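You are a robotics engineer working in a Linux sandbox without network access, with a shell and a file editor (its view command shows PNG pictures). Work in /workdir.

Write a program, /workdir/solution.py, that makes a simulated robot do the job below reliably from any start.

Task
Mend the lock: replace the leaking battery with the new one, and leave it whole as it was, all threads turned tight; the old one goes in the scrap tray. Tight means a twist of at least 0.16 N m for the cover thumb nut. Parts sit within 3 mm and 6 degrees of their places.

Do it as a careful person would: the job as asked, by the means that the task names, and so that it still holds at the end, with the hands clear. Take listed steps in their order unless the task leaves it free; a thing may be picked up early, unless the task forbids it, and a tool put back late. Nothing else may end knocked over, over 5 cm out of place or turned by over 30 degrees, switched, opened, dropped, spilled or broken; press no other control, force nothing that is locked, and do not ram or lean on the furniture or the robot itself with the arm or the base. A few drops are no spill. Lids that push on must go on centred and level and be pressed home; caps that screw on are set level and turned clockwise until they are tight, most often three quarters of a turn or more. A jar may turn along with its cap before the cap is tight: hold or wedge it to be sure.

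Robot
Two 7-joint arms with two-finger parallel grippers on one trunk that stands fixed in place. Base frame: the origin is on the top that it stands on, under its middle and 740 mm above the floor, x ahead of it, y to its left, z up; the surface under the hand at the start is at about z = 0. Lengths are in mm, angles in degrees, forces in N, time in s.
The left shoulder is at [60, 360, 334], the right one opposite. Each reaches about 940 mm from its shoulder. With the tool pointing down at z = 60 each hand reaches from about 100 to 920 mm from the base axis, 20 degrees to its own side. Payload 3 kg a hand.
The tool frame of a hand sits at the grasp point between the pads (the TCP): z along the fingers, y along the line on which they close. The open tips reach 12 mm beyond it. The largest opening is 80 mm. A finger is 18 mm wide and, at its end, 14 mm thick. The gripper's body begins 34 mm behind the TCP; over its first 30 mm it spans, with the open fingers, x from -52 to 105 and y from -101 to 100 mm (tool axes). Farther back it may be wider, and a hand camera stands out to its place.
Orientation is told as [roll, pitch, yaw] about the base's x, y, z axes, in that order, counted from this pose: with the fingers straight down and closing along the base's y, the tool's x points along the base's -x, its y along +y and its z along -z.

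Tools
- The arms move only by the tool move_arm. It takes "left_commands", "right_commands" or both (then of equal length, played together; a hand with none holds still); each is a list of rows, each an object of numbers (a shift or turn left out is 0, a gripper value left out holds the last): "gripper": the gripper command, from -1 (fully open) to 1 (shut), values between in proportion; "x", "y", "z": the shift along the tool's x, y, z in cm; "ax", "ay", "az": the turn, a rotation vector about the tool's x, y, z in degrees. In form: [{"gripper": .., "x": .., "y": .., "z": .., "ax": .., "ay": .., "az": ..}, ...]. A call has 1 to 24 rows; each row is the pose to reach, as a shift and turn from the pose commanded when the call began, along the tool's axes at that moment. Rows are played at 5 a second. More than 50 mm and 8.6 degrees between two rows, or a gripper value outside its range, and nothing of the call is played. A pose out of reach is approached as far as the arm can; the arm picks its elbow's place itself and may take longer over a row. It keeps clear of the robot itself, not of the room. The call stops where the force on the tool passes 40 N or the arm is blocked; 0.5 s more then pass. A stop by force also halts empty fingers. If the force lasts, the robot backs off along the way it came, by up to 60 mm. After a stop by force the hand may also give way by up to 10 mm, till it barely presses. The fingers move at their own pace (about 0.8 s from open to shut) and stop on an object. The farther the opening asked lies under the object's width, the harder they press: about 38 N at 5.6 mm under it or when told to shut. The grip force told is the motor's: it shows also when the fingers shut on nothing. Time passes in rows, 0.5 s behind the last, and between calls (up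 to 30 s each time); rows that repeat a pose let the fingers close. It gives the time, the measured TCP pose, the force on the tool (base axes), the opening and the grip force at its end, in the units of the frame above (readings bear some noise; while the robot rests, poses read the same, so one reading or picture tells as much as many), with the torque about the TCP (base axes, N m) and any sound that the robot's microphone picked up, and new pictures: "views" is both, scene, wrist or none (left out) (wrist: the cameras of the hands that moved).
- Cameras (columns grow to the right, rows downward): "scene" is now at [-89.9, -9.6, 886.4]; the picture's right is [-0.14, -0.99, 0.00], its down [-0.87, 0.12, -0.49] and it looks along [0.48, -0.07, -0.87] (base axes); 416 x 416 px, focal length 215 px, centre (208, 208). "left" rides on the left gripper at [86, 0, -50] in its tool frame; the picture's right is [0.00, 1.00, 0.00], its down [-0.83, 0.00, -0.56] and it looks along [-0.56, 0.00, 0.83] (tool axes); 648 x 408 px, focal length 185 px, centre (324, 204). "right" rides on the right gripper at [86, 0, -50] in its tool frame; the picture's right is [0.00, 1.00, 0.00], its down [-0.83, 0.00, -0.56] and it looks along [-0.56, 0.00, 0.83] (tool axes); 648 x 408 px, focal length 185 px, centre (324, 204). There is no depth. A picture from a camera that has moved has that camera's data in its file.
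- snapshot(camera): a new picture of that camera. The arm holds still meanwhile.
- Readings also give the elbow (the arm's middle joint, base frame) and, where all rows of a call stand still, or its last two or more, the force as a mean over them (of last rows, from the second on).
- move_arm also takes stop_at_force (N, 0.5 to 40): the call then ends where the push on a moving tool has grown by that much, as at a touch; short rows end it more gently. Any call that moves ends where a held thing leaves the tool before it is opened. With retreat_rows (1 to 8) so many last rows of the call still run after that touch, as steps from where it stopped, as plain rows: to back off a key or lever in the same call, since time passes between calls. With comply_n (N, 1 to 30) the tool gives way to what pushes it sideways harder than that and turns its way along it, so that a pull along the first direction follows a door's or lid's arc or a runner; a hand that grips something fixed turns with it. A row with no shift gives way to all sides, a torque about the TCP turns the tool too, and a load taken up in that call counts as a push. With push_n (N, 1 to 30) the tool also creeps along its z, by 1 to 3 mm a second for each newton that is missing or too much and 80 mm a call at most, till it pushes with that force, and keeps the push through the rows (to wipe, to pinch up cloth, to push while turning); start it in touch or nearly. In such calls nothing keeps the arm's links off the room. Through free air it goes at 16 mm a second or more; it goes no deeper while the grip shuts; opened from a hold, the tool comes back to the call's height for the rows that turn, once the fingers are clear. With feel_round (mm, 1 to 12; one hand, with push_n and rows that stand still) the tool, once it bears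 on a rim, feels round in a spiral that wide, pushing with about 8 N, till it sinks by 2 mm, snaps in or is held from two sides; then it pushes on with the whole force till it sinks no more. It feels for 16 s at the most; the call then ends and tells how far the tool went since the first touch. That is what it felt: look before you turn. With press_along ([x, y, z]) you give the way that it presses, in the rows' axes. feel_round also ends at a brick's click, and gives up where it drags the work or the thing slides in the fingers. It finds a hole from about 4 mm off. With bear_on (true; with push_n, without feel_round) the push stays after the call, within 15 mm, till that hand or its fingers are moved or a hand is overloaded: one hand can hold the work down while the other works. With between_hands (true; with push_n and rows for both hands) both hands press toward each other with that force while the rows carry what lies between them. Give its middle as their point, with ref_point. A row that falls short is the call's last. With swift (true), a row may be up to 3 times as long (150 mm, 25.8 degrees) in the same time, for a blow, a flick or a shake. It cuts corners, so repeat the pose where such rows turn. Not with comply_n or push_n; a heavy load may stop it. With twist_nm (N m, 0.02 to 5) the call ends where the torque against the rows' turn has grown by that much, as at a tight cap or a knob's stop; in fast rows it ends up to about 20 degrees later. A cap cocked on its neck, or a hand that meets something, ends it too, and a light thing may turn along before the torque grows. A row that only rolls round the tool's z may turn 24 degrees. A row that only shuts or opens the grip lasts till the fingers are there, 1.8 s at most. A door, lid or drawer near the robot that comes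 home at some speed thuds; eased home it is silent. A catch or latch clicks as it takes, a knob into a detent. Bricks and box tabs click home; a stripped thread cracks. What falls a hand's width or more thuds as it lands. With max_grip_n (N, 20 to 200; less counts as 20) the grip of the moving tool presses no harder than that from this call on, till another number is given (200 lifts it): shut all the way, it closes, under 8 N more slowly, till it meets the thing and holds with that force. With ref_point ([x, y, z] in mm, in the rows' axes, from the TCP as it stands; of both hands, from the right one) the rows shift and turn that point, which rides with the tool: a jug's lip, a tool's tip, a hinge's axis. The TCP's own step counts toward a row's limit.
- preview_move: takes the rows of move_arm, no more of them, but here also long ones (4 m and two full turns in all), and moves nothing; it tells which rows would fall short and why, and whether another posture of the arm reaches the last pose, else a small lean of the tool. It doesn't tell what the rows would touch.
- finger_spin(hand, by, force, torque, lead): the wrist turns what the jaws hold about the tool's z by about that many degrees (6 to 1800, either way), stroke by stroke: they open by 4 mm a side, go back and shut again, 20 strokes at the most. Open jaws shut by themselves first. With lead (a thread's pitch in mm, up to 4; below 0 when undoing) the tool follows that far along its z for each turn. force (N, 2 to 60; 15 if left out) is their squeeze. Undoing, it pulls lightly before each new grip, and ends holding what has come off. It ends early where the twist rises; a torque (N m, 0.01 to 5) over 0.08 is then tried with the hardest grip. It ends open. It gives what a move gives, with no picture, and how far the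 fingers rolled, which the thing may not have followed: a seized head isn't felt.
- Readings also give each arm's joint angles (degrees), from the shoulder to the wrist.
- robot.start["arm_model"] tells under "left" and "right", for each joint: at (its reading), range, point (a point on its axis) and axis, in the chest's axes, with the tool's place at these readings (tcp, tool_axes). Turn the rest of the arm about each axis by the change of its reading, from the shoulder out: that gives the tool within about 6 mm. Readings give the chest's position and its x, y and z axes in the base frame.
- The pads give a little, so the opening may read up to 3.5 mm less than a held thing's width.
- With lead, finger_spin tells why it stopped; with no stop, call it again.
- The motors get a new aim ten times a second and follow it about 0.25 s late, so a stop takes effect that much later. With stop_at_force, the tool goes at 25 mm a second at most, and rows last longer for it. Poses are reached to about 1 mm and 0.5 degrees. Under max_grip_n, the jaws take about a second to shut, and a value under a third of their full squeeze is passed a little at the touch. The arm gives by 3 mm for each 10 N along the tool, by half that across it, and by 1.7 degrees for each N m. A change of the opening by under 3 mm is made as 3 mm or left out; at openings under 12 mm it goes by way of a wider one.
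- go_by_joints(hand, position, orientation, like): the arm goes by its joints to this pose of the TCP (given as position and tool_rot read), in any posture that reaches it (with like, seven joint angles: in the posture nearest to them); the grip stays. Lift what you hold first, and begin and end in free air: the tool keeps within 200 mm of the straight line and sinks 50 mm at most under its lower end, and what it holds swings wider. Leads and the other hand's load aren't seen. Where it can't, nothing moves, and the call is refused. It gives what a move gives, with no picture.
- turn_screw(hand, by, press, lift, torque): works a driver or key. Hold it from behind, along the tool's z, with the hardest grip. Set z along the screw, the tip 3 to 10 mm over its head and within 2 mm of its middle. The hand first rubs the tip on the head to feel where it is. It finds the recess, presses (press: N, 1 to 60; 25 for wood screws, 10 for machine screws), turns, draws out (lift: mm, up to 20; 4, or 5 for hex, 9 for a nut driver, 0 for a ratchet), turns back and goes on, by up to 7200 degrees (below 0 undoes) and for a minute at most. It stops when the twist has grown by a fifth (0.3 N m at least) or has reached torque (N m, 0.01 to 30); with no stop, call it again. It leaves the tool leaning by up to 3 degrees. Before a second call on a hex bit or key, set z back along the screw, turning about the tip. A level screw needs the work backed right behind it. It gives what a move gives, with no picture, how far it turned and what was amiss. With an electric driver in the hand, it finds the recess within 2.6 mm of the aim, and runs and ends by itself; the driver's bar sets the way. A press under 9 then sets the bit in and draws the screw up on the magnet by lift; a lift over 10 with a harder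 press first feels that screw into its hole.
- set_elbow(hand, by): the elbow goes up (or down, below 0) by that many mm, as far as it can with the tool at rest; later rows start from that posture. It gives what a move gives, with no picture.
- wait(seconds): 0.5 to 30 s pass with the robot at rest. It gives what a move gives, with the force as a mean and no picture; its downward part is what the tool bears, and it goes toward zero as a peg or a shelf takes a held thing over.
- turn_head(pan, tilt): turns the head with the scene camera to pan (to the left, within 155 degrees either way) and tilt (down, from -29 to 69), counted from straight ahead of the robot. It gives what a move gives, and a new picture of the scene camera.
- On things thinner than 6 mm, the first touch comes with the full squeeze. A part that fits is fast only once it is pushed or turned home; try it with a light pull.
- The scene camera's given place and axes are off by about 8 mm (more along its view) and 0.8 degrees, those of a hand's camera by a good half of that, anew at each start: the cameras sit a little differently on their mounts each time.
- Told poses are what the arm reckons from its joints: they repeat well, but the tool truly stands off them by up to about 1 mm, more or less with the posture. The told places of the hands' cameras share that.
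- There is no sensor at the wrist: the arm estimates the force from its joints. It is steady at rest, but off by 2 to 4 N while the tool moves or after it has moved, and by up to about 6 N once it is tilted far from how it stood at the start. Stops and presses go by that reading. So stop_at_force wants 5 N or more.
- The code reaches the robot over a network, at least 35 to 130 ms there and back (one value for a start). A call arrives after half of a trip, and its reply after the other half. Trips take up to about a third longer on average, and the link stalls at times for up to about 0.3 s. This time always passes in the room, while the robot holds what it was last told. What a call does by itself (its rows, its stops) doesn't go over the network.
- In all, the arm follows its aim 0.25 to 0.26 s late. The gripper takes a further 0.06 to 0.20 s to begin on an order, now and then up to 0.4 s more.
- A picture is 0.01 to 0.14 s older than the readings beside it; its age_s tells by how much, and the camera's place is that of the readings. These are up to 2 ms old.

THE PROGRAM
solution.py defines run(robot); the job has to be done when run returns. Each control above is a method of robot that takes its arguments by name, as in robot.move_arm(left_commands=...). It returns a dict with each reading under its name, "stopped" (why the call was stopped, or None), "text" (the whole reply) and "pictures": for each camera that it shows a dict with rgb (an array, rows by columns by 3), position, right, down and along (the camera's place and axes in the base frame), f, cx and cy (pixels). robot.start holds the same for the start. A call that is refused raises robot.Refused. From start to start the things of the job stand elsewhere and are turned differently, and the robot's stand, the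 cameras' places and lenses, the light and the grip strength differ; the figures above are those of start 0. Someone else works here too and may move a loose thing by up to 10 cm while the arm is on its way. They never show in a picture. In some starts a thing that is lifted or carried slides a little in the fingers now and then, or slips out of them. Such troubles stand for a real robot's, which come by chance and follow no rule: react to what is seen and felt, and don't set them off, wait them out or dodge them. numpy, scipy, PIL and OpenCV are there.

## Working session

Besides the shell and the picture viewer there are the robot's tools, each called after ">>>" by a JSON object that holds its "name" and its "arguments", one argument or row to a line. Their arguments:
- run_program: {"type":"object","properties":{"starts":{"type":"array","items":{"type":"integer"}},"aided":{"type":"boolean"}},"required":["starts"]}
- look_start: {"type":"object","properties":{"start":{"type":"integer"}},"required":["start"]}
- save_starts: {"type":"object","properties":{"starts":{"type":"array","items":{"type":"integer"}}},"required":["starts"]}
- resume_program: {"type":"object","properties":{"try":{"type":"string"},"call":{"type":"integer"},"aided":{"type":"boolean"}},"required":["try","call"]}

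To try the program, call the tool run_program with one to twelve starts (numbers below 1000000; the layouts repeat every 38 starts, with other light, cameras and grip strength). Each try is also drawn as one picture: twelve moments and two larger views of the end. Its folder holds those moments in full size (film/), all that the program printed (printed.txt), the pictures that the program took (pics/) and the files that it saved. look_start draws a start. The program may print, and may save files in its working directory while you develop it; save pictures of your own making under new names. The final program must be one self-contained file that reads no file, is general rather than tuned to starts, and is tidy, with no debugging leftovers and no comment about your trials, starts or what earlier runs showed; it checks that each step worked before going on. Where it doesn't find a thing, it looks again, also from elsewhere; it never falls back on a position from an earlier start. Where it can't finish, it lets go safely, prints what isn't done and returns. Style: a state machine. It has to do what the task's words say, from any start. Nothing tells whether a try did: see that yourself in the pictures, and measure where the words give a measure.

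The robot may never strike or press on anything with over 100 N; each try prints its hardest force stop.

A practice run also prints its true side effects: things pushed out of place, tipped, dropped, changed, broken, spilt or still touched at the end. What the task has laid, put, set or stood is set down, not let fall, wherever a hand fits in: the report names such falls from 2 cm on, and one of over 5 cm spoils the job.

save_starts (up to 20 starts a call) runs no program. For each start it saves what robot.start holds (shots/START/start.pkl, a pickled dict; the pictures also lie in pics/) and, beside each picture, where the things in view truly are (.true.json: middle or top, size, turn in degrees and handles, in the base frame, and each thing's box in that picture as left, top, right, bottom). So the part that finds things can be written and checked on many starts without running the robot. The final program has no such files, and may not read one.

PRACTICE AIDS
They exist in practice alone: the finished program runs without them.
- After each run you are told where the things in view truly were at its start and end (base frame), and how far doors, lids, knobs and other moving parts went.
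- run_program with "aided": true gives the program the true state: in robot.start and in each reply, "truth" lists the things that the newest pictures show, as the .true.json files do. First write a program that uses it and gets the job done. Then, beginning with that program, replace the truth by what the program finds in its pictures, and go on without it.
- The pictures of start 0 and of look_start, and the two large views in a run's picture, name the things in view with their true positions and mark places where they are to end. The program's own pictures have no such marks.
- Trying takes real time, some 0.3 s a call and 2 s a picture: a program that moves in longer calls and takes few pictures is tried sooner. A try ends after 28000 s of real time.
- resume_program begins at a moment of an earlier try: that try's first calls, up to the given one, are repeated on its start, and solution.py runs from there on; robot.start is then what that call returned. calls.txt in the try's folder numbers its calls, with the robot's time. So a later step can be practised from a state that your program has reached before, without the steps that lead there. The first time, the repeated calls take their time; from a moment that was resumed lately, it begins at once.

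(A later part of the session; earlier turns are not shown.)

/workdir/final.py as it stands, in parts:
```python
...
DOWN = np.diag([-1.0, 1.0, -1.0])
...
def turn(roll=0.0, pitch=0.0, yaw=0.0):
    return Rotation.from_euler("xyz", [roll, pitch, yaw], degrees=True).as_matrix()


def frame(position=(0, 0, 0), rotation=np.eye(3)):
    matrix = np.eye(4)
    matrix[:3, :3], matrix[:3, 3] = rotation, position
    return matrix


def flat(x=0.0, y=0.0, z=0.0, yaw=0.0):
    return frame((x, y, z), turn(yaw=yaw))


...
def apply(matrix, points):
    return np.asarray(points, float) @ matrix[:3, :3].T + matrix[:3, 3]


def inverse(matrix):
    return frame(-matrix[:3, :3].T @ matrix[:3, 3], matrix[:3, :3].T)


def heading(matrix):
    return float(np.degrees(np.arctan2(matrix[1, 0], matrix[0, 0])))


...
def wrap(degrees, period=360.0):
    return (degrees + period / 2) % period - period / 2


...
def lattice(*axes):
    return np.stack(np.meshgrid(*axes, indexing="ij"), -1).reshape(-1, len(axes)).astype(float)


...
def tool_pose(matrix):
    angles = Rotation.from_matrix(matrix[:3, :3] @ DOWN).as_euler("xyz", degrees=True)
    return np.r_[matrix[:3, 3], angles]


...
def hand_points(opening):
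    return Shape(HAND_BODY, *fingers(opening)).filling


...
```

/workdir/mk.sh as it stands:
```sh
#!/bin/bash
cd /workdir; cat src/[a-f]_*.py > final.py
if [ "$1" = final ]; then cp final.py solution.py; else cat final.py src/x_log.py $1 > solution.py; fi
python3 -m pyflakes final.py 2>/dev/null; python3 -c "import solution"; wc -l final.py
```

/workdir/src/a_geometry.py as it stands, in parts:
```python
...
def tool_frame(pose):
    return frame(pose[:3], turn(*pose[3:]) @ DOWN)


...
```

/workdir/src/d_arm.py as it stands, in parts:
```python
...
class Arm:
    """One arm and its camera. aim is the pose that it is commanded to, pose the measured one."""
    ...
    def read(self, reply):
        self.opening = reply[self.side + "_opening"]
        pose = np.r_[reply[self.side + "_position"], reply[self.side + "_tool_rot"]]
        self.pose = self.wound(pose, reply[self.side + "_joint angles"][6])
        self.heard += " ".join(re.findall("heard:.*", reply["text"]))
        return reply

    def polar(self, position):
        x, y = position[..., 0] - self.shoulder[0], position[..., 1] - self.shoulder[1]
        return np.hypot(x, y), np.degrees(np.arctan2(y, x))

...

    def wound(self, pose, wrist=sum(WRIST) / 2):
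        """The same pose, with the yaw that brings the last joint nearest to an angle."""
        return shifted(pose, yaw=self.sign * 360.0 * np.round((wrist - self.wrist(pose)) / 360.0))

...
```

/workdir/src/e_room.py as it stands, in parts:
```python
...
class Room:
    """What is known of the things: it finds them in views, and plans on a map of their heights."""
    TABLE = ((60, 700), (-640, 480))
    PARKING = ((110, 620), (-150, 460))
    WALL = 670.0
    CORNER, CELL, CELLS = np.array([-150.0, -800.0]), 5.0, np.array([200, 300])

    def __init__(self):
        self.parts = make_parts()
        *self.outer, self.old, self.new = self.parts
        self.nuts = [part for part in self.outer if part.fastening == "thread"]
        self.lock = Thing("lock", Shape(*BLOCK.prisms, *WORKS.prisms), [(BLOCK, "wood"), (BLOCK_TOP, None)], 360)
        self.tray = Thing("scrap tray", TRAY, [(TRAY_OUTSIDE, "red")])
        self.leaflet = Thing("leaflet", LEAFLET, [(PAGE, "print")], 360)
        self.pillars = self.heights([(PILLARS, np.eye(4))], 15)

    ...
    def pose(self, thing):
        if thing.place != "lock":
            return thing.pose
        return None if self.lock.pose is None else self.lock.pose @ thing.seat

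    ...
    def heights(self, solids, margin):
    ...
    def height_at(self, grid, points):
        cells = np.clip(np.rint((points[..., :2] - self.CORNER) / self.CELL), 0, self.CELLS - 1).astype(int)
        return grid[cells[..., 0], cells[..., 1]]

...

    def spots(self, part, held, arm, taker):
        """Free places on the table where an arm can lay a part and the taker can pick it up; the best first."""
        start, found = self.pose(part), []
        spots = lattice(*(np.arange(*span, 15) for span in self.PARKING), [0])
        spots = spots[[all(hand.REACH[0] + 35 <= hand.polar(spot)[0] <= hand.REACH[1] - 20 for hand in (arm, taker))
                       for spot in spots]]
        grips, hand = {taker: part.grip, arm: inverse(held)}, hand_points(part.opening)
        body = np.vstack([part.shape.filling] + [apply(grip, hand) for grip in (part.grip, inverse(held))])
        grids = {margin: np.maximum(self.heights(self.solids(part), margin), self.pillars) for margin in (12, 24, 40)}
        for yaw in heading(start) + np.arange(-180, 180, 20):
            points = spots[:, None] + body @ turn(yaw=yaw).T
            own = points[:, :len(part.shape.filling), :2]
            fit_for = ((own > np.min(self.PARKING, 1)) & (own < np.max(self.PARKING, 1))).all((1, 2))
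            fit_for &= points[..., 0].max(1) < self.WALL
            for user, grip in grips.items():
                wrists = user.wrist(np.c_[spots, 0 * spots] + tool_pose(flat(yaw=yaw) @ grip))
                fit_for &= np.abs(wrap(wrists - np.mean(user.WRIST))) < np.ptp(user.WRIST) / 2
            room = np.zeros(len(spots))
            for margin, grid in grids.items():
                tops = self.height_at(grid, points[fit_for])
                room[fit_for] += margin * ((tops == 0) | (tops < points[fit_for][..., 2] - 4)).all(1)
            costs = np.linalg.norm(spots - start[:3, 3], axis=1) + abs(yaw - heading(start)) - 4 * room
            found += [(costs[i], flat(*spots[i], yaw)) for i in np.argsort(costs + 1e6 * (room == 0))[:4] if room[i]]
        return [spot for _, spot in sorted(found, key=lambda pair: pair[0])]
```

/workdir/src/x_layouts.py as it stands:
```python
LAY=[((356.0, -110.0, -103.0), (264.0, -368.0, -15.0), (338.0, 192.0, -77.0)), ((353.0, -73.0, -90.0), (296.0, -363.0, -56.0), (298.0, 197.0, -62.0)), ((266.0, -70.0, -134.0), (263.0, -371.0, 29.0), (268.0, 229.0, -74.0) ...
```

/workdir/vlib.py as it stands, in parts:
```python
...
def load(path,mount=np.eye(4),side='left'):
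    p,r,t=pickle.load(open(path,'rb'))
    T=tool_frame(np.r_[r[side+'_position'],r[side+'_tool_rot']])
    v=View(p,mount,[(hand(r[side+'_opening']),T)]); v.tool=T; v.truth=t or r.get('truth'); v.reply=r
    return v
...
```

```bash
cd /workdir && cat src/f_job.py src/x_log.py t.py
```

```text
# ---------------------------------------------------------------- the job

class State(Enum):
    SURVEY = "park the arms and look over the table with the head"
    PLAN = "choose the next move and the arm for it"
    FIND = "look for a thing from all round"
    REACH = "go over the part and look at it"
    GRASP = "take hold of it"
    UNSCREW = "undo a nut"
    LIFT = "lift the part clear"
    LAY = "lay it on the table"
    DISCARD = "lay it in the scrap tray"
    SEAT = "put it in its place in the lock"
    FASTEN = "press it home or screw it tight"
    RELEASE = "let go and see that it is where it should be"
    RECOVER = "get clear after a trouble"
    GIVE_UP = "let go safely and say what is not done"
    DONE = "done"


class Job:
    HOVER = 70.0
    LOOKOUTS = ((330, -100), (420, 250), (380, -400))

    def __init__(self, robot):
        self.robot, self.room, self.counts = robot, Room(), Counter()
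        self.arms = Arm(robot, "left"), Arm(robot, "right")
        self.arm = self.taker = None                    # the arm at work, and the one that ends the move
        self.part = self.target = self.sought = None
        self.grip = self.held = self.bias = None        # tool in part, part in tool, and the camera's error in that
        self.square = False                             # the part sits in the fingers as its place needs it

    def run(self):
        state = State.SURVEY
        while state is not State.DONE:
            try:
                state = getattr(self, state.name.lower())()
            except (Trouble, self.robot.Refused) as trouble:
                print(f"{state.name} ({self.part.name if self.part else 'start'}): {trouble}")
                state = State.DONE if state is State.GIVE_UP else State.RECOVER
            except Stuck:
                state = State.GIVE_UP

    # ---- states

    def survey(self):
        for arm in self.arms:
            arm.follow(np.r_[arm.aim[:2], max(arm.aim[2], 380), arm.aim[3:]], 45.0, 80)
            arm.posture(arm.PARKED)
        room = self.room
        for pan, down in (self.robot.start["head pan, tilt"], (0, 60), (-30, 60), (30, 60)):
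            room.survey(View(self.robot.turn_head(pan=pan, tilt=down)["pictures"]["scene"]))
            if all(thing.pose is not None for thing in (room.lock, room.leaflet, room.tray, room.new)):
                break
        return State.PLAN

    def plan(self):
        room = self.room
        self.part, self.target = room.next_move()
        if self.part is None:
            self.use(None)
            print("The lock is whole with its new battery, and the old one lies in the scrap tray.")
            return State.DONE
        self.sought = next((thing for thing in (room.lock, room.tray, self.part) if thing.place == "astray"), None)
        if self.sought:
            left, right = self.arms
            self.use(left if left.polar(self.lookout()[0])[0] < 680 else right)
        else:
            here = room.pose(self.part)
            there = {"lock": room.lock.pose @ self.part.seat, "tray": room.tray.pose, "table": here}[self.target]
            self.taker = self.arm_for(there, "put")
            self.use(self.arm_for(here, "pick", None if self.part.place == "lock" else self.taker))
        if self.arm.mount is None:
            self.sought = room.lock
        return State.FIND if self.sought else State.REACH

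    def find(self):
        thing, arm, room = self.sought, self.arm, self.room
        self.count(("searches", thing), 16)
        centre, height, radius = self.lookout()
        views, mount = self.look_round(centre, height), arm.mount
        if mount is None:
            pose, mount = room.calibrate(views, centre, radius)
        else:
            pose = room.recognise(thing, views, centre, radius)
        self.counts["misses", thing] = self.counts["misses", thing] + 1 if pose is None else 0
        if pose is not None and height < 200 and np.linalg.norm(pose[:2, 3] - centre) < 110:
            arm.mount = mount
            room.settle(thing, pose, views)
        elif pose is not None:
            thing.pose = pose
        return State.PLAN

    def reach(self):
        self.count(("picks", self.part, self.target), 12)
        opening = self.choose_grip()
        self.travel(shifted(self.arm.pose_at(self.room.pose(self.part) @ self.grip), self.HOVER), opening)
        self.room.follow_up(self.part, self.look())
        return State.GRASP

    def grasp(self):
        part, arm, pose = self.part, self.arm, self.room.pose(self.part)
        goal = arm.pose_at(pose @ self.grip)
        arm.go(shifted(goal, 36), speed=25)
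        arm.touch(goal, slack=3)
        short = arm.pose[2] - goal[2]
        if short < 5:
            arm.grip(0, max_grip_n=200)
        if short >= 5 or not -5 < arm.opening - part.width < (3 if self.square else 22):
            part.pose, part.place = pose, "astray"
            raise Trouble("the fingers did not get it")
        self.held = frame((0, 0, short)) @ self.held
        on_stud = part.fastening == "thread" and distance(pose, self.room.lock.pose @ part.seat) < THREAD_LENGTH + 3
        return State.UNSCREW if on_stud else State.LIFT

    def unscrew(self):
        arm = self.arm
        top = (self.part.seat @ self.part.grip)[2, 3] + THREAD_LENGTH
        for turns in (THREAD_TURNS + 0.8, 2, 2):
            self.spin(360 * turns, top, arm.roll_range())
            start = arm.aim
            if not arm.touch(shifted(start, 10), force=6):
                return State.LIFT
            arm.follow(start, 5.0)
        raise Trouble("the nut does not come off")

    def lift(self):
        part, arm = self.part, self.arm
        rise = part.lead_in + 8 if part.place == "lock" and part.fastening != "thread" else 10
        part.place, part.fast = "hand", False
        score, seen = self.see_held(self.look(), self.held, (3, 1, 2, 1, 3, 1))
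        if score > 0.5 and distance(seen, self.held) > 4:
            self.held, self.square = seen, False
        self.bias = inverse(seen) @ self.held
        arm.go(shifted(arm.aim, rise), speed=25)
        if self.target == "table" or not self.square or arm is not self.taker:
            return State.LAY
        return State.DISCARD if self.target == "tray" else State.SEAT

    def lay(self):
        spots = self.room.spots(self.part, self.held, self.arm, self.taker)
        spot = self.reachable(None, spots[3 * self.counts["blocked", self.part]:][:20])
        self.set_down(self.approach(None, spot, 22), "table")
        self.part.pose = levelled(self.part.pose)
        return State.RELEASE

    def discard(self):
        spots = [flat(x, 0, TRAY_FLOOR, yaw + half_turn) for yaw in (0, 15, -15, 30, -30)
                 for x in ((0, 12, -12) if abs(yaw) == 30 else (0,)) for half_turn in (0, 180)]
        self.set_down(self.approach(self.room.tray, self.reachable(self.room.tray, spots), 45), "tray")
        return State.RELEASE

    def seat(self):
        part, arm, lock = self.part, self.arm, self.room.lock
        seats, height = [part.seat], part.lead_in + 12
        if part.fastening == "thread":
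            seats = sorted((part.seat @ flat(z=THREAD_LENGTH, yaw=yaw) for yaw in range(0, 360, 45)),
                           key=lambda seat: arm.strain(arm.pose_at(lock.pose @ seat @ inverse(self.held))))
            height -= THREAD_LENGTH
        goal = self.approach(lock, self.reachable(lock, seats), height)
        if not self.square:
            return State.LAY
        arm.heard = ""
        arm.touch(shifted(goal, -5), slack=8)
        for width in (3, 4, 5):
            if arm.pose[2] - goal[2] > 3:
                arm.feel(width)
        if abs(arm.pose[2] - goal[2]) > 3:
            raise Trouble("it does not go into its place")
        return State.FASTEN

    def fasten(self):
        part, arm = self.part, self.arm
        part.place = "lock"
        if part.fastening == "thread":
            self.tighten()
        elif part.fastening == "snap":
            for force in (25, 30, 34):
                if "snap" not in arm.heard:
                    arm.press(force)
            if "snap" not in arm.heard:
                raise Trouble("it does not snap in")
        part.fast = True
        return State.RELEASE

    def release(self):
        arm = self.arm
        arm.grip(min(arm.opening + (9 if self.part.place == "tray" else 14), 80))
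        arm.go(shifted(arm.aim, self.HOVER), speed=25)
        self.room.follow_up(self.part, self.look())
        return State.PLAN

    def recover(self):
        self.count(("troubles", self.part, self.target), 8)
        part, arm = self.part, self.arm
        if arm is None:
            return State.SURVEY
        arm.wait()
        if self.carries():
            part.pose = tool_frame(arm.pose) @ self.held
            if arm.opening > 0.6 * part.width:
                return State.LAY
            part.place = "astray"
        arm.grip(min(max(arm.opening + 10, part.opening), 80))
        arm.go(shifted(arm.aim, max(150 - arm.aim[2], 20)), speed=25)
        return State.PLAN

    def give_up(self):
        room, arm = self.room, self.arm
        undone = [part.name for part in room.outer if part.place != "lock"]
        print("The job is not done. The old battery is " + ("" if room.old.place == "tray" else "not ") +
              "in the scrap tray, the new one is " + ("" if room.new.place == "lock" else "not ") +
              "in the lock. Not fitted or not fast: " + (", ".join(undone) or "nothing") + ".")
        if arm is not None:
            if self.carries():
                arm.touch(shifted(arm.aim, -arm.aim[2]))
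                self.part.place = "astray"
            arm.grip(min(arm.opening + 14, 80))
            arm.go(shifted(arm.aim, max(150 - arm.aim[2], 20)), speed=25)
            self.use(None)
        return State.DONE

    # ---- choosing and moving the arms

    def count(self, key, limit):
        self.counts[key] += 1
        if self.counts[key] > limit:
            raise Stuck()

    def carries(self):
        return self.part is not None and self.part.place == "hand"

    def arm_for(self, place, task, rather=None):
        """The arm that has failed least at a task with this part; of equals, the one that reaches a place best."""
        return min(self.arms, key=lambda arm: (self.counts[task, self.part, arm],
                                               0 if arm.spans(place[:3, 3]) else arm.polar(place[:3, 3])[0],
                                               arm is not rather))

    def use(self, arm):
        """Parks the arm at work, if it is another one, and brings this one forward."""
        if arm is not self.arm:
            if self.arm is not None:
                x, y, z = Arm.READY[0]
                self.travel(np.array([x, y * self.arm.sign, z, 0, 0, 0], float))
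                self.arm.posture(Arm.PARKED)
            self.arm = arm
            if arm is not None:
                arm.posture(Arm.READY)

    def travel(self, goal, opening=None):
        arm, part = self.arm, self.part if self.carries() else None
        paths = self.room.routes(arm, goal, max(arm.opening, opening or 0), part, self.held)
        path = next((path for path in paths[:-1] if not arm.misses(path[::len(path) // 22 + 1])), paths[0])
        arm.go(*path, speed=30 if part else 45, opening=opening)
        if part and arm.opening < 0.6 * part.width:
            raise Trouble("it slipped out of the fingers")

    # ---- looking

    def look(self):
        if self.carries():
            self.part.pose = tool_frame(self.arm.pose) @ self.held
        return self.arm.look()

    def lookout(self):
        """Where to look for the thing sought, from what height and how far round: farther after each miss."""
        thing, lookouts = self.sought, [(np.array(spot, float), 280, 320) for spot in self.LOOKOUTS]
        if thing.pose is not None:
            centre = thing.pose[:2, 3]
            lookouts = [(centre, 170 if thing is self.room.lock else 130, 150), (centre, 250, 320)] + lookouts
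        return lookouts[self.counts["misses", thing] % len(lookouts)]

    def look_round(self, centre, height):
        """Views of a place from three sides and heights."""
        arm, views, y = self.arm, [], float(np.clip(centre[1], -470, 450))
        nearest = arm.shoulder[0] + np.sqrt(max(340 ** 2 - (y - arm.shoulder[1]) ** 2, 0))
        stances = [(55, 0), (-50, 45), (-145, 10)]
        for wrist, rise in stances if arm.wrist(arm.aim) > -45 else stances[::-1]:
            for x in np.clip(centre[0], nearest, 500) + np.array([0, 50, 100]):
                pose = np.array([x, y, height + rise, 0, 0, 0], float)
                pose = self.room.cleared(shifted(pose, yaw=arm.polar(pose)[1] + arm.sign * wrist))
                if arm.reaches(pose):
                    self.travel(pose, 80)
                    views.append(self.look())
                    break
        if not views:
            self.counts["misses", self.sought] += 1
            raise Trouble("the hand can't get there to look")
        return views

    def see_held(self, view, held, doubt):
        tool = tool_frame(self.arm.pose)
        self.room.blind([view], self.part)
        score, pose = refine([view], self.part.looks, tool @ held, doubt, axes=tool)
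        return score, inverse(tool) @ pose

    def follow_slide(self, view):
        """Takes in how the part has slid between the fingers since it was lifted."""
        before = self.held @ inverse(self.bias)
        score, seen = self.see_held(view, before, (1.5, 0, 2, 0, 3, 0))
        slide = distance(seen @ self.part.grip, before @ self.part.grip), angle(seen, before)
        if score > 0.4 and max(slide) > 0.8:
            self.held = seen @ self.bias
        if max(slide) > 6:
            self.square = False

    # ---- handling

    def choose_grip(self):
        """Chooses the plainest grip that is free and in reach; returns the opening for it."""
        part, arm, room, pose = self.part, self.arm, self.room, self.room.pose(self.part)
        grid, options = room.heights(room.solids(part), 5), []
        slants = [(0, 0)] if part.place == "lock" else itertools.product((0, 15, 30), (0, 20, -20, 35, -35))
        for (lean, skew), yaw in itertools.product(slants, np.arange(0, 360, min(part.period, 180))):
            tool = tool_pose(pose @ flat(yaw=yaw) @ part.grip) * [1, 1, 1, 0, 1, 1] + [0, 0, 0.11 * lean, 0, lean, skew]
            tool, opening = arm.wound(tool), min(part.opening + 0.6 * abs(skew), 80)
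            clash = max(room.depth(grid, apply(tool_frame(tool), hand_points(opening))), 0)
            awkward = 0.05 * arm.strain(tool) + (12 if yaw and part.period > 45 else 0)
            options.append((5 * clash + lean + 2 * abs(skew) + awkward, tool, opening, lean, skew, yaw % part.period))
        for _, tool, opening, lean, skew, yaw in sorted(options, key=lambda option: option[0]):
            if arm.strain(tool) < 150 and arm.reaches(tool, self.HOVER):
                self.grip = inverse(pose) @ tool_frame(tool)
                self.held = inverse(flat(z=0.11 * lean, yaw=yaw) @ part.grip @ frame(rotation=turn(pitch=lean)))
                self.square = lean == skew == yaw == 0 and part.place != "loose"
                return opening
        self.counts["pick", part, arm] += 1
        raise Trouble(f"the {arm.side} arm can't reach it")

    def pose_for(self, base, spot):
        """The tool's pose that puts the part at a spot on a thing or, with no thing, on the table."""
        return self.arm.pose_at((spot if base is None else base.pose @ spot) @ inverse(self.held))

    def reachable(self, base, spots):
        for spot in spots:
            pose = self.pose_for(base, spot)
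            if self.arm.strain(pose) < 150 and self.arm.reaches(pose, self.HOVER):
                return spot
        self.counts["put", self.part, self.arm] += 1
        raise Trouble(f"the {self.arm.side} arm can't reach a place for it")

    def approach(self, base, spot, height):
        """Carries the part over a spot, looks at both and lines them up; returns the tool's pose at the spot."""
        self.travel(shifted(self.pose_for(base, spot), height))
        view = self.look()
        if base is not None:
            self.room.follow_up(base, view)
        self.follow_slide(view)
        goal = self.pose_for(base, spot)
        self.arm.go(shifted(goal, height), speed=15)
        return goal

    def set_down(self, goal, place):
        part, arm = self.part, self.arm
        arm.touch(shifted(goal, -10), slack=13)
        if arm.pose[2] - goal[2] > 16:
            self.counts["blocked", part] += 1
            raise Trouble("something is in the way")
        part.pose, part.place = tool_frame(arm.pose) @ self.held, place
        for other in self.arms:
            del self.counts["pick", part, other]

    def regrip_rows(self, start, yaw):
        """Rows that open the fingers and roll them back to a yaw; the second one takes the opening."""
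        return [start, start] + self.arm.roll_rows(start, yaw)

    def spin(self, degrees, height, span):
        """Turns a nut stroke by stroke within a span of yaws, following its thread to a height; ends holding it."""
        arm, (first, last) = self.arm, span[::int(np.sign(degrees))]
        arm.follow(arm.aim * [1, 1, 1, 0, 0, 1], 5.0)
        while abs(degrees) > 1:
            stroke = np.clip(last - arm.aim[5], -abs(degrees), abs(degrees))
            degrees -= stroke
            rows = [arm.aim] + arm.roll_rows(arm.aim, arm.aim[5] + stroke)
            rise = np.clip(height - arm.aim[2], -abs(stroke) / 360, abs(stroke) / 360)
            rows = [shifted(row, z) for row, z in zip(rows, np.linspace(0, rise, len(rows)))]
            openings = {0: 0}
            if abs(degrees) > 1:
                openings[len(rows) + 1] = self.part.width + 8
                rows += self.regrip_rows(rows[-1], first)
            ended = arm.play(rows, openings)
            if ended:
                raise Trouble(f"the turning stopped: {ended}")

    def tighten(self):
        """Runs the nut down, then turns on until its corners have twice pushed the fingers apart.

        The fingers ride over the corners at about twice the twist that is asked, far short of harm to the thread.
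        """
        arm, rises = self.arm, 0
        low, high = arm.roll_range()
        arm.grip(0, max_grip_n=30)
        self.spin(260 - 360 * THREAD_TURNS, (self.part.seat @ self.part.grip)[2, 3], (low, high))
        for _ in range(70):
            if arm.aim[5] - 15 < low:
                arm.play(self.regrip_rows(arm.aim, high), {1: self.part.width + 8})
                arm.grip(0)
            before = arm.opening
            arm.play([shifted(arm.aim, yaw=-15)])
            rises += arm.opening > before + 0.35
            if rises == 2:
                return
        raise Trouble("the nut does not get tight")


def run(robot):
    Job(robot).run()


# ---- development only
import pickle as _pk, time as _tm, traceback as _tb, os as _os
_TN = {'lever':'door lever','thumb turn':'thumb turn','cover':'lock cover','clamp':'battery clamp','old battery':'leaking battery','new battery':'new battery','near nut':'cover thumb nut','far nut':'cover thumb nut','lock':'door lock','scrap tray':'scrap tray','leaflet':'leaflet'}
class _Spy:
    def __init__(s, robot):
        s.r, s.start, s.Refused, s.t, s.truth, s.n, s.pics, s.job = robot, robot.start, robot.Refused, 0, None, 0, 0, None
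        s.log = open('log.txt', 'w'); s.full = open('full.txt', 'w')
    def say(s, *a): print('%6.1f #%d' % (s.t, s.n), *a, file=s.log, flush=True)
    def __getattr__(s, name):
        def call(**kw):
            s.n += 1
            r = getattr(s.r, name)(**kw); s.t = r.get('t', s.t)
            text = ' | '.join(l for l in r['text'].split('\n') if not l.startswith(('left_', 'right_', 'chest', 'head', 't:', 'stops so far')) and 'joints allow' not in l)
            side = s.job.arm.side if s.job and s.job.arm else 'left'
            rows = kw.get(side + '_commands')
            print(s.n, s.t, name, {k: v for k, v in kw.items() if 'commands' not in k}, len(rows or ()), [r.get(side + '_' + k) for k in ('position', 'tool_rot', 'contact_force', 'opening', 'grasp_force', 'joint angles')], text[:330], file=s.full, flush=True)
            if name != 'preview_move' and ('heard' in text or 'out of reach' in text or (r.get('stopped') and 'as was asked' not in text and 'sank' not in text)): s.say('   !', name, text[:200])
            if r.get('pictures'):
                s.truth = r.get('truth'); s.pics += 1
                cam, p = list(r['pictures'].items())[0]; j = s.job
                _pk.dump(dict(pic={k: v for k, v in p.items() if k != 'rgb'}, png=cv2.imencode('.png', p['rgb'])[1], cam=cam, truth=s.truth, arm=j.arm and (j.arm.pose, j.arm.opening, j.arm.mount), held=j.held, part=j.part and j.part.name,
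                              things={t.name: (t.place, t.pose) for t in (j.room.lock, j.room.tray, j.room.leaflet, *j.room.parts)}), open('p%03d.pkl' % s.pics, 'wb'))
            return r
        return call
    def err(s, name, pose):
        ts = [t for t in s.truth or () if t['name'] == _TN[name]]
        if not ts or pose is None: return ''
        t = min(ts, key=lambda t: np.linalg.norm(np.array(t['centre'][:2]) - pose[:2, 3]))
        T = flat(*t['centre'][:2], t['foot_top_z'][0], t['yaw']) @ flat(0, -51.7 * (name == 'lever')); d = inverse(T) @ pose
        return 'ERR %.1f %.1f %.1f y%.1f tilt %s' % (*d[:3, 3], wrap(heading(d), 45 if 'nut' in name else 180 if name in ('scrap tray', 'clamp', 'thumb turn', 'old battery') else 360), t['tilt'])
def _p(F): return 'None' if F is None else '(%.1f %.1f %.1f y%.1f t%.1f)' % (*F[:3, 3], heading(F), tilt(F))
def run(robot):
    spy = _Spy(robot); job = spy.job = Job(spy); room = job.room
    def hook(owner, name, after=None, before=None):
        f = getattr(owner, name)
        def g(*a, **k):
            if before: before(*a, **k)
            t0 = _tm.process_time(); r = f(*a, **k)
            if after: after(r, _tm.process_time() - t0, *a, **k)
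            return r
        setattr(owner, name, g)
    def state(name):
        f = getattr(job, name)
        def g():
            if name not in ('plan',): spy.say(name.upper(), (job.sought if name == 'find' else job.part).name if job.part else '', job.arm.side[0] if job.arm else '')
            try: return f()
            except (Trouble, spy.Refused) as e: spy.say('   TROUBLE', e); raise
        setattr(job, name, g)
    for st in State:
        if st is not State.DONE: state(st.name.lower())
    hook(room, 'survey', lambda r, dt, v: spy.say('   survey', *[f'{t.name} {_p(t.pose)} {spy.err(t.name, t.pose)};' for t in (room.lock, room.leaflet, room.tray, room.new)], '%.1fs' % dt))
    hook(room, 'calibrate', lambda r, dt, v, *a: spy.say('   calib p%d' % spy.pics, len(v), _p(r[0]), spy.err('lock', r[0]), 'mount', None if r[1] is None else np.round(r[1][:3, 3], 1), '%.1fs' % dt))
    hook(room, 'recognise', lambda r, dt, t, v, *a: spy.say('   recog p%d' % spy.pics, len(v), t.name, _p(r), r is not None and round(agreement(v, room.looks(t), r), 2), '%.1fs' % dt))
    hook(room, 'settle', lambda r, dt, t, *a: spy.say('   settle', t.name, t.place, spy.err(t.name, t.pose)))
    hook(room, 'refit', lambda r, dt, t, *a: spy.say('   refit p%d' % spy.pics, t.name, '%.2f' % r[0], 'moved', _p(inverse(room.pose(t)) @ r[1]), spy.err(t.name, r[1])))
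    hook(job, 'see_held', lambda r, dt, v, held, d: spy.say('   held p%d %.2f' % (spy.pics, r[0]), 'd', np.round(apply(r[1] @ inverse(held), [0, 0, 0]), 1), 'a%.1f' % angle(r[1], held), 'op', job.arm.opening, spy.err(job.part.name, tool_frame(job.arm.pose) @ job.held)))
    hook(job, 'choose_grip', lambda r, dt: None if job.square else spy.say('   grip', np.round(tool_pose(job.grip), 1)))
    hook(job, 'approach', lambda r, dt, *a: spy.say('   goal', np.round(r, 1).tolist()))
    for arm in job.arms:
        hook(arm, 'touch', lambda r, dt, g, *a, arm=arm, **k: r and spy.say('   touch z%.1f' % arm.pose[2]))
        hook(arm, 'feel', lambda r, dt, w, arm=arm: spy.say('   FEEL', np.round(arm.pose[:3], 1).tolist()))
        hook(arm, 'roll_range', lambda r, dt: spy.say('   range %.0f' % (r[1] - r[0])))
    try:
        if 'RESUME' in globals(): RESUME(job)
        job.run()
    except Exception: spy.say(_tb.format_exc()); raise
    finally: print('t', spy.t, 'calls', spy.n, 'pics', spy.pics)
exec(open('final.py').read())
import json,pickle,time
exec(open('src/x_layouts.py').read())
class Fake:
    start=pickle.load(open('shots/0/start.pkl','rb'))
ims=[]
for s in range(38):
    room=Room(); L,R=Arm(Fake,'left'),Arm(Fake,'right')
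    l=[t for c in ('scene','left','right') for t in json.load(open(f'shots/{s}/pics/000_{c}.true.json'))['things'] if t['name']=='leaflet'][0]
    room.leaflet.pose=flat(l['centre'][0]-15,l['centre'][1],0,l['yaw'])
    for th,(x,y,a) in zip((room.lock,room.new,room.tray),LAY[s]): th.pose=flat(x,y,0,a)
    out=[]; t0=time.time(); ims.append(None)
    for p in room.outer+[room.old,room.new]:
        arm,taker=(L,R) if p is room.old else (R,L) if p is room.new else (L,L)
        if p is room.old and L.spans(room.tray.pose[:3,3]): p.place='tray'; p.pose=room.tray.pose; continue
        p.pose=room.pose(p); p.place='hand'; held=inverse(p.grip@frame(rotation=turn(pitch=30*(p is room.new))))
        sp=room.spots(p,held,arm,taker)
        if not sp: out.append(p.name+' NONE'); p.pose=None; continue
        out.append('%d'%distance(sp[0],p.pose)); p.pose=sp[0]; p.place='table'
        if p is room.old: p.place='tray'; p.pose=room.tray.pose
    print(s,*out,'%.1fs'%(time.time()-t0),end=' | ')
    g=np.maximum(room.heights(room.solids(),0),room.pillars)[30:170,40:265]
    im=cv2.applyColorMap(np.clip(np.sqrt(g)*20,0,255).astype(np.uint8),cv2.COLORMAP_TURBO)[::-1,::-1].copy(); cv2.putText(im,str(s),(2,12),0,.4,(255,255,255)); ims[-1]=im
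while len(ims)%7: ims.append(ims[0]*0)
cv2.imwrite('v/a.png',np.vstack([np.hstack(ims[i:i+7]) for i in range(0,len(ims),7)]))
```

```bash
cd /workdir && cat src/x_layouts.py | head -c 4000; echo; ls runs shots | head -80; cat shots/0/pics/000_scene.true.json | head -c 5000
```

```text
LAY=[((356.0, -110.0, -103.0), (264.0, -368.0, -15.0), (338.0, 192.0, -77.0)), ((353.0, -73.0, -90.0), (296.0, -363.0, -56.0), (298.0, 197.0, -62.0)), ((266.0, -70.0, -134.0), (263.0, -371.0, 29.0), (268.0, 229.0, -74.0)), ((271.0, -90.0, -140.0), (322.0, -431.0, 97.0), (340.0, 191.0, -67.0)), ((296.0, -113.0, -92.0), (267.0, -433.0, 4.0), (307.0, 170.0, -98.0)), ((248.0, -140.0, -98.0), (293.0, -424.0, 111.0), (319.0, 145.0, -59.0)), ((289.0, -100.0, -39.0), (314.0, -455.0, 155.0), (310.0, 178.0, -117.0)), ((172.0, -108.0, -101.0), (259.0, -384.0, 164.0), (329.0, 209.0, -101.0)), ((206.0, -90.0, -118.0), (316.0, -383.0, 167.0), (306.0, 178.0, -68.0)), ((342.0, -101.0, -67.0), (258.0, -439.0, -98.0), (263.0, 176.0, -68.0)), ((257.0, -106.0, -126.0), (234.0, -412.0, 6.0), (320.0, 186.0, -58.0)), ((241.0, -53.0, -132.0), (275.0, -409.0, 173.0), (260.0, 208.0, -85.0)), ((210.0, -120.0, -118.0), (229.0, -364.0, 67.0), (243.0, 160.0, -120.0)), ((178.0, -126.0, -92.0), (303.0, -433.0, -87.0), (278.0, 193.0, -118.0)), ((285.0, 8.0, -107.0), (296.0, -342.0, -134.0), (255.0, 303.0, -100.0)), ((211.0, -94.0, -89.0), (241.0, -368.0, 86.0), (322.0, 203.0, -90.0)), ((140.0, -92.0, -99.0), (242.0, -405.0, 39.0), (334.0, 83.0, -103.0)), ((206.0, -102.0, -57.0), (315.0, -344.0, -67.0), (297.0, 187.0, -96.0)), ((378.0, -133.0, -82.0), (242.0, -459.0, 151.0), (273.0, 151.0, -58.0)), ((205.0, -121.0, -100.0), (276.0, -413.0, 47.0), (306.0, 173.0, -78.0)), ((388.0, -124.0, -103.0), (273.0, -380.0, -74.0), (265.0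, 146.0, -71.0)), ((266.0, -117.0, -112.0), (312.0, -358.0, -180.0), (229.0, 170.0, -62.0)), ((258.0, -2.0, -112.0), (230.0, -317.0, 71.0), (256.0, 293.0, -68.0)), ((255.0, -131.0, -97.0), (325.0, -346.0, -145.0), (273.0, 134.0, -109.0)), ((139.0, -57.0, -99.0), (251.0, -297.0, -5.0), (345.0, 111.0, 145.0)), ((198.0, -105.0, -114.0), (298.0, -386.0, 90.0), (348.0, 188.0, -73.0)), ((179.0, -120.0, -99.0), (312.0, -425.0, 160.0), (347.0, 164.0, -127.0)), ((270.0, -102.0, -57.0), (302.0, -347.0, 44.0), (345.0, 207.0, -69.0)), ((242.0, -94.0, -94.0), (261.0, -431.0, 164.0), (237.0, 177.0, -109.0)), ((294.0, -61.0, -112.0), (287.0, -290.0, 87.0), (264.0, 210.0, -78.0)), ((262.0, -101.0, -92.0), (249.0, -414.0, -162.0), (348.0, 186.0, -58.0)), ((228.0, -105.0, -51.0), (251.0, -456.0, -31.0), (345.0, 171.0, -119.0)), ((232.0, -104.0, -54.0), (315.0, -356.0, 171.0), (249.0, 151.0, -98.0)), ((282.0, -101.0, -129.0), (304.0, -443.0, -174.0), (267.0, 154.0, -105.0)), ((290.0, -121.0, -125.0), (276.0, -367.0, 1.0), (315.0, 160.0, -68.0)), ((273.0, -104.0, -92.0), (339.0, -428.0, 79.0), (328.0, 164.0, -106.0)), ((231.0, -171.0, -73.0), (246.0, -502.0, -32.0), (282.0, 108.0, -81.0)), ((311.0, -65.0, -125.0), (298.0, -304.0, 88.0), (305.0, 225.0, -81.0))]

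runs:
002_start1
004_start0
005_start0
006_start0
007_start0
008_start0
009_start0
010_start0
011_start0
011_start3
011_start4
011_start6
012_start13
012_start14
012_start16
012_start17
012_start2
012_start20
012_start24
012_start26
012_start36
012_start6
012_start7
012_start9
013_start0
014_start0
015_start0
015_start4
015_start6
016_start0

shots:
0
1
10
11
12
13
14
15
16
17
18
19
2
20
21
22
23
24
25
26
27
28
29
3
30
31
32
33
34
35
36
37
4
5
6
7
8
9
{"time_s": 0.0, "things": [{"name": "door lock", "centre": [356.0, -110.0, 48.0], "size": [300.0, 110.0, 96.0], "yaw": -103.0, "tilt": 0, "foot_top_z": [0.0, 96.0], "box": [180, 201, 248, 230]}, {"name": "new battery", "centre": [264.0, -368.0, 17.0], "size": [105.0, 30.0, 17.0], "yaw": -15.0, "tilt": 0, "foot_top_z": [8.0, 25.0], "box": [271, 215, 279, 238]}, {"name": "lock cover", "centre": [356.0, -110.0, 55.0], "size": [270.0, 58.0, 36.0], "yaw": -103.0, "tilt": 0, "foot_top_z": [37.0, 73.0], "box": [184, 202, 246, 221]}, {"name": "door lever", "centre": [401.0, -147.0, 95.0], "size": [23.0, 126.0, 42.0], "yaw": -103.0, "tilt": 0, "foot_top_z": [74.0, 116.0], "box": [218, 183, 225, 212]}, {"name": "lock scrap", "top": [338.0, 192.0, 4.0], "size": [144.0, 94.0], "yaw": -77.0}, {"name": "leaflet", "centre": [605.0, -238.0, 133.0], "size": [420.0, 193.0, 265.0], "yaw": -97.0, "tilt": 0, "foot_top_z": [0.0, 265.0], "box": [187, 123, 282, 187]}, {"name": "parts board", "centre": [265.0, -415.0, 4.0], "size": [150.0, 90.0, 8.0], "yaw": -110.0, "tilt": 0, "foot_top_z": [0.0, 8.0], "box": [266, 214, 301, 235]}, {"name": "scrap tray", "centre": [338.0, 192.0, 15.0], "size": [150.0, 100.0, 30.0], "yaw": -77.0, "tilt": 0, "foot_top_z": [0.0, 30.0], "box": [129, 212, 168, 244]}]}
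```

View /workdir/start0/pics/000_scene.png

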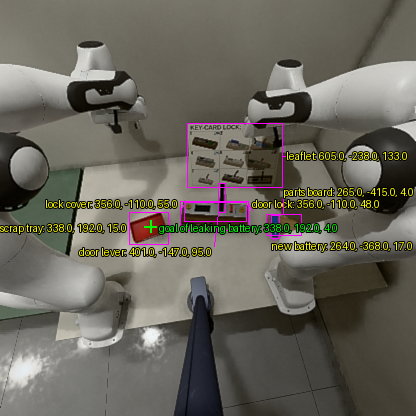

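View /workdir/v/a.png

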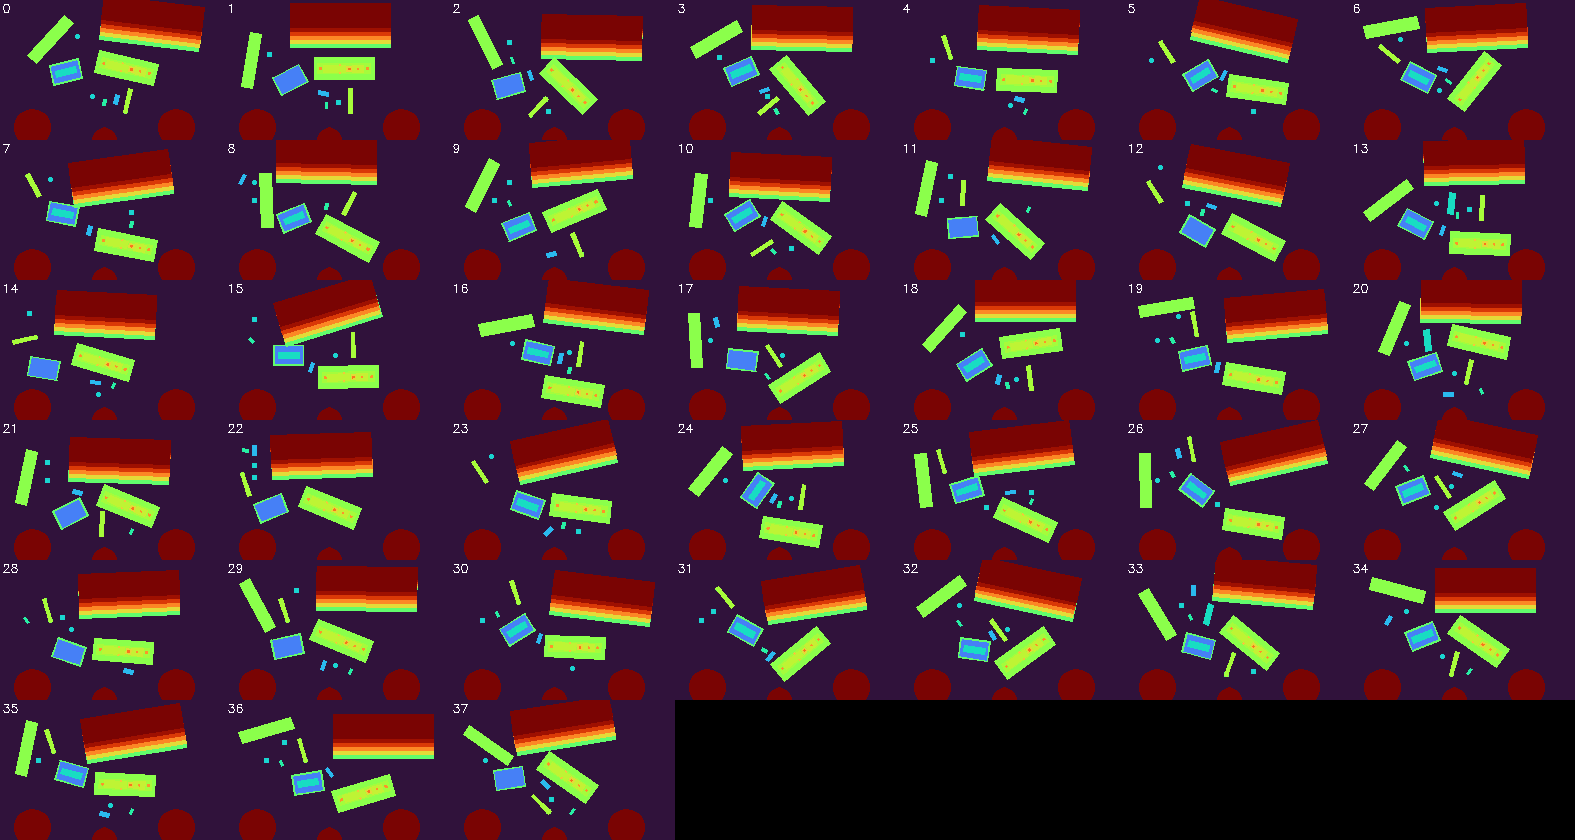

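```bash
cd /workdir && python3 - <<'E'
import re
p='src/e_room.py'; s=open(p).read()
i=s.index("    def spots(self")
s=s[:i]+'''    def spots(self, part, held, arm, taker):
        """Free places on the table where an arm can lay a part and the taker can pick it up; the best first.

        Room is kept for the cover, as few places take it.
        """
        start, solids, found = self.pose(part), self.solids(part), []
        if part is not self.cover and self.cover.place == "lock":
            kept = self.spots(self.cover, inverse(self.cover.grip), taker, taker)
            solids += [(self.cover.shape, spot) for spot in kept[:1]]
        grids = {margin: np.maximum(self.heights(solids, margin), self.pillars) for margin in (10, 20, 35)}
        spots = lattice(*(np.arange(*span, 15) for span in self.PARKING), [0])
        grips = (taker, part.grip), (arm, inverse(held))
        body = np.vstack([part.shape.filling] + [apply(grip, hand_points(part.opening)) for _, grip in grips])
        for yaw in heading(start) + np.arange(-180, 180, 20):
            points = spots[:, None] + body @ turn(yaw=yaw).T
            own = points[:, :len(part.shape.filling), :2]
            fit_for = ((own > np.min(self.PARKING, 1)) & (own < np.max(self.PARKING, 1))).all((1, 2))
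            effort = sum(user.effort(spots, flat(yaw=yaw) @ grip) for user, grip in grips)
            fit_for &= (points[..., 0].max(1) < self.WALL) & (effort < 300)
            room = np.zeros(len(spots))
            for margin, grid in grids.items():
                tops = self.height_at(grid, points[fit_for])
                room[fit_for] += margin * ((tops == 0) | (tops < points[fit_for][..., 2] - 4)).all(1)
            costs = np.linalg.norm(spots - start[:3, 3], axis=1) / 2 + abs(yaw - heading(start)) / 2 + effort - 5 * room
            found += [(costs[i], flat(*spots[i], yaw)) for i in np.argsort(costs + 1e6 * (room == 0))[:3] if room[i]]
        return [spot for _, spot in sorted(found, key=lambda pair: pair[0])]
'''
s=s.replace("PARKING = ((110, 620), (-150, 460))","PARKING = ((80, 640), (-200, 470))")
s=s.replace("        self.nuts = [","        self.cover = next(part for part in self.outer if part.name == \"cover\")\n        self.nuts = [")
open(p,'w').write(s)
p='src/d_arm.py'; s=open(p).read()
s=s.replace('''    def wound(self''','''    def effort(self, shifts, tool):
        """For a tool frame at each of many shifts: 0 well within reach, 300 at about its end."""
        radius, azimuth = self.polar(shifts + apply(tool, [0, 0, -200]))
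        strain = np.abs(wrap(self.sign * (tool_pose(tool)[5] - azimuth) - np.mean(self.WRIST)))
        return np.max([0 * radius, 6 * (350 - radius), 3 * (radius - 680), 6 * (strain - 95)], 0)

    def wound(self''')
open(p,'w').write(s)
E
cat > t.py <<'E'
exec(open('final.py').read())
import json,pickle,time,sys
exec(open('src/x_layouts.py').read())
class Fake:
    start=pickle.load(open('shots/0/start.pkl','rb'))
def one(s):
    room=Room(); L,R=Arm(Fake,'left'),Arm(Fake,'right')
    l=[t for c in ('scene','left','right') for t in json.load(open(f'shots/{s}/pics/000_{c}.true.json'))['things'] if t['name']=='leaflet'][0]
    room.leaflet.pose=flat(l['centre'][0]-15,l['centre'][1],0,l['yaw'])
    for th,(x,y,a) in zip((room.lock,room.new,room.tray),LAY[s]): th.pose=flat(x,y,0,a)
    out=[]; t0=time.time()
    for p in [room.new]+room.outer:
        arm,taker=(R,L) if p is room.new else (L,L)
        p.pose=room.pose(p); p.place='hand'; held=inverse(p.grip)
        if p is room.new:
            opts=[]
            for lean in (0,15,30):
                for yaw in (0,180):
                    g=frame((0,0,16+.11*lean),turn(0,lean,yaw)@DOWN)
                    r=R.polar(apply(p.pose@g,[0,0,-200]))[0]; opts.append((max(295-r,0)*10+lean,lean,yaw,g))
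            _,lean,yaw,g=min(opts,key=lambda o:o[0]); held=inverse(g); out.append('(%d,%d)'%(lean,yaw))
        sp=room.spots(p,held,arm,taker)
        if not sp: out.append(p.name+' NONE'); p.pose=None; p.place='table'; continue
        out.append('%d'%(arm.effort(np.zeros(3),sp[0]@inverse(held))+taker.effort(np.zeros(3),sp[0]@p.grip))); p.pose=sp[0]; p.place='table'
    print(s,*out,'%.0fs'%(time.time()-t0),end=' | ',flush=True)
    g=np.maximum(room.heights(room.solids(),0),room.pillars)[30:170,40:265]
    im=cv2.applyColorMap(np.clip(np.sqrt(g)*20,0,255).astype(np.uint8),cv2.COLORMAP_TURBO)[::-1,::-1].copy(); cv2.putText(im,str(s),(2,12),0,.4,(255,255,255)); return im
from multiprocessing import Pool
ims=Pool(2).map(one,range(38),1)
while len(ims)%7: ims.append(ims[0]*0)
cv2.imwrite('v/a.png',np.vstack([np.hstack(ims[i:i+7]) for i in range(0,len(ims),7)]))
E
./mk.sh && OMP_NUM_THREADS=1 OPENBLAS_NUM_THREADS=1 timeout 570 python3 t.py
```

```text
1251 final.py
0 (30,0) 46 0 0 0 0 0 0 22s | 1 (30,0) 109 0 0 0 0 0 0 25s | 2 (30,0) 182 8 0 0 0 0 0 24s | 3 (15,180) 69 0 0 0 0 0 0 23s | 4 (30,0) 0 0 0 0 0 0 176 22s | 5 (30,180) 183 0 0 0 0 0 0 24s | 6 (15,180) new battery NONE 0 0 0 0 158 0 24s | 7 (30,180) new battery NONE 0 0 0 0 0 72 24s | 8 (15,180) new battery NONE 0 0 0 0 0 0 24s | 9 (30,0) 99 0 0 0 0 0 154 24s | 10 (30,0) 248 9 0 0 0 0 0 26s | 11 (30,180) 93 0 184 0 0 0 0 25s | 12 (30,0) new battery NONE 0 0 0 0 0 0 26s | 13 (30,0) 55 0 0 0 0 0 0 26s | 15 (30,0) new battery NONE 0 0 0 0 0 127 23s | 14 (30,180) 269 0 0 0 0 0 0 24s | 16 (30,0) 51 0 0 0 0 0 0 21s | 17 (30,0) new battery NONE 0 0 0 0 0 0 21s | 19 (30,0) 193 0 0 0 0 0 0 23s | 18 (30,180) 0 0 0 0 0 0 0 24s | 20 (30,0) 10 0 0 0 0 0 0 21s | 21 (15,180) 0 0 90 0 52 0 0 21s | 23 (15,180) new battery NONE 0 0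 0 76 0 0 18s | 22 (30,0) new battery NONE lever NONE 0 0 0 cover NONE 0 21s | 24 (30,0) 27 0 0 0 0 0 52 18s | 25 (30,180) new battery NONE 7 0 0 0 0 0 21s | 26 (15,180) 197 0 0 0 0 0 0 21s | 27 (30,0) 51 0 0 0 151 0 0 22s | 28 (30,180) 206 0 0 0 0 0 0 21s | 29 (30,0) 10 0 58 0 0 0 0 22s | 30 (30,180) 297 0 145 0 0 0 0 25s | 31 (30,0) new battery NONE 55 0 0 0 0 0 25s | 32 (15,180) 292 0 0 0 0 0 0 26s | 33 (15,180) 0 0 0 0 0 0 0 25s | 34 (30,0) 10 0 0 0 0 0 0 26s | 35 (15,180) 224 0 0 0 0 0 77 26s | 36 (30,0) 228 0 0 0 0 0 0 26s | 37 (30,0) 38 0 0 0 0 0 0 27s | 
```

View /workdir/v/a.png

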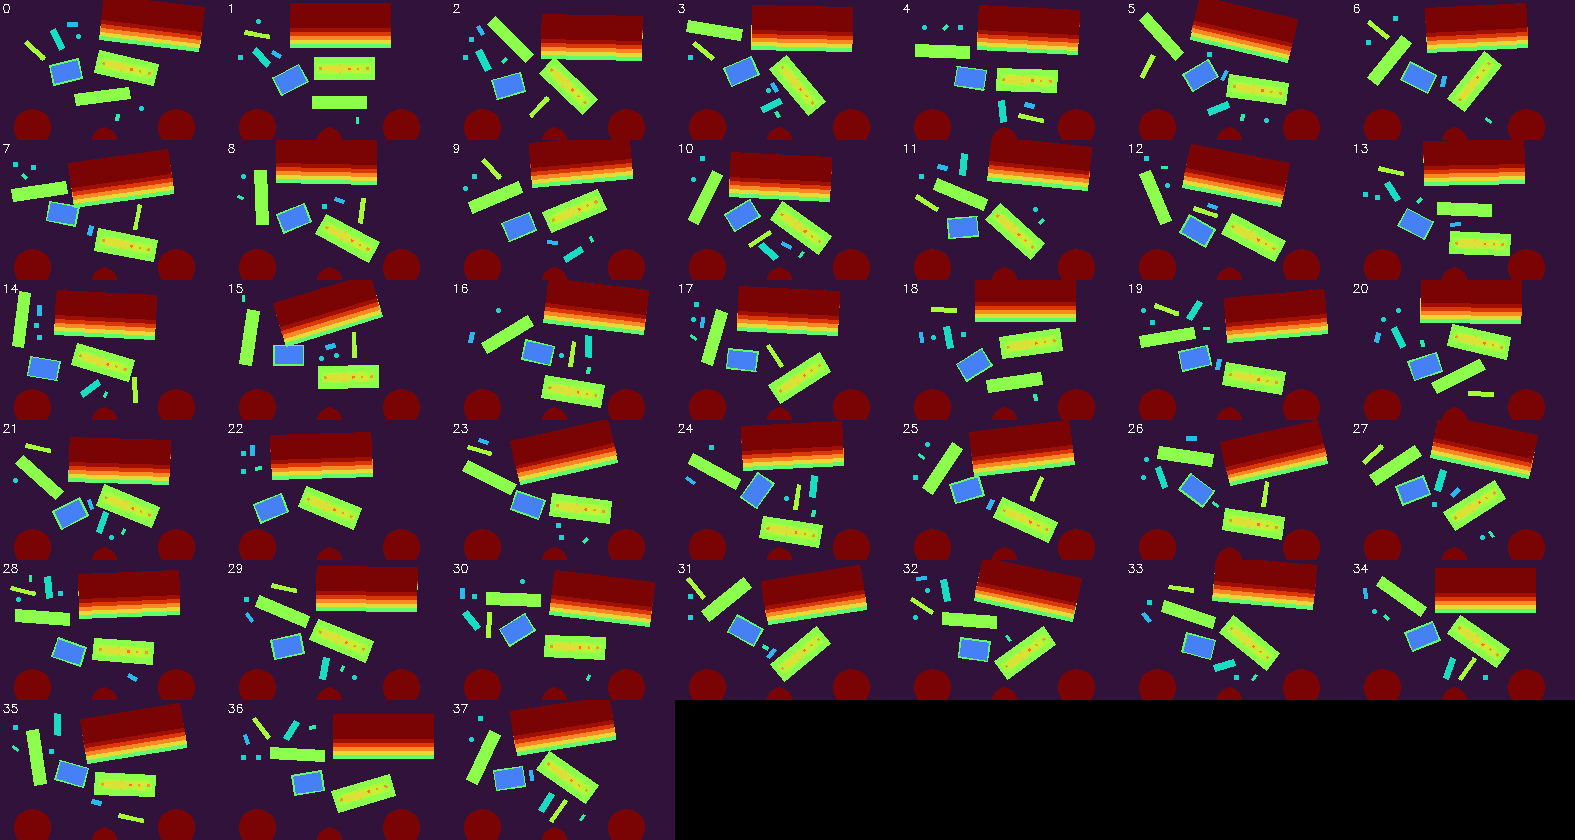

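```bash
cd /workdir && cat src/a_geometry.py > solution.py && cat >> solution.py <<'E'
def run(robot):
    import pickle
    def go(hand,p,o):
        try: r=robot.go_by_joints(hand=hand,position=list(map(float,p)),orientation=list(map(float,o))); print(hand,r[hand+'_position'],r[hand+'_tool_rot']); return r
        except robot.Refused as e: print('refused',str(e)[:200])
    for pitch in (56,-56):
        a=tool_frame([0,0,0,0,pitch,90])[:3,:3]@[-.56,0,.83]
        if abs(a[2])<.1: break
    go('right',(330,-90,290),(0,pitch,90))
    for k,yaw in enumerate((0,-90,90)):
        r=go('left',(330+25*(yaw==0),110+20*(yaw!=0),290),(0,0,yaw))
        p=robot.snapshot(camera='right')['pictures']['right']
        pickle.dump((p,r['left_position'],r['left_tool_rot']),open(f'h{k}.pkl','wb'))
E
```

```text
(no output)
```

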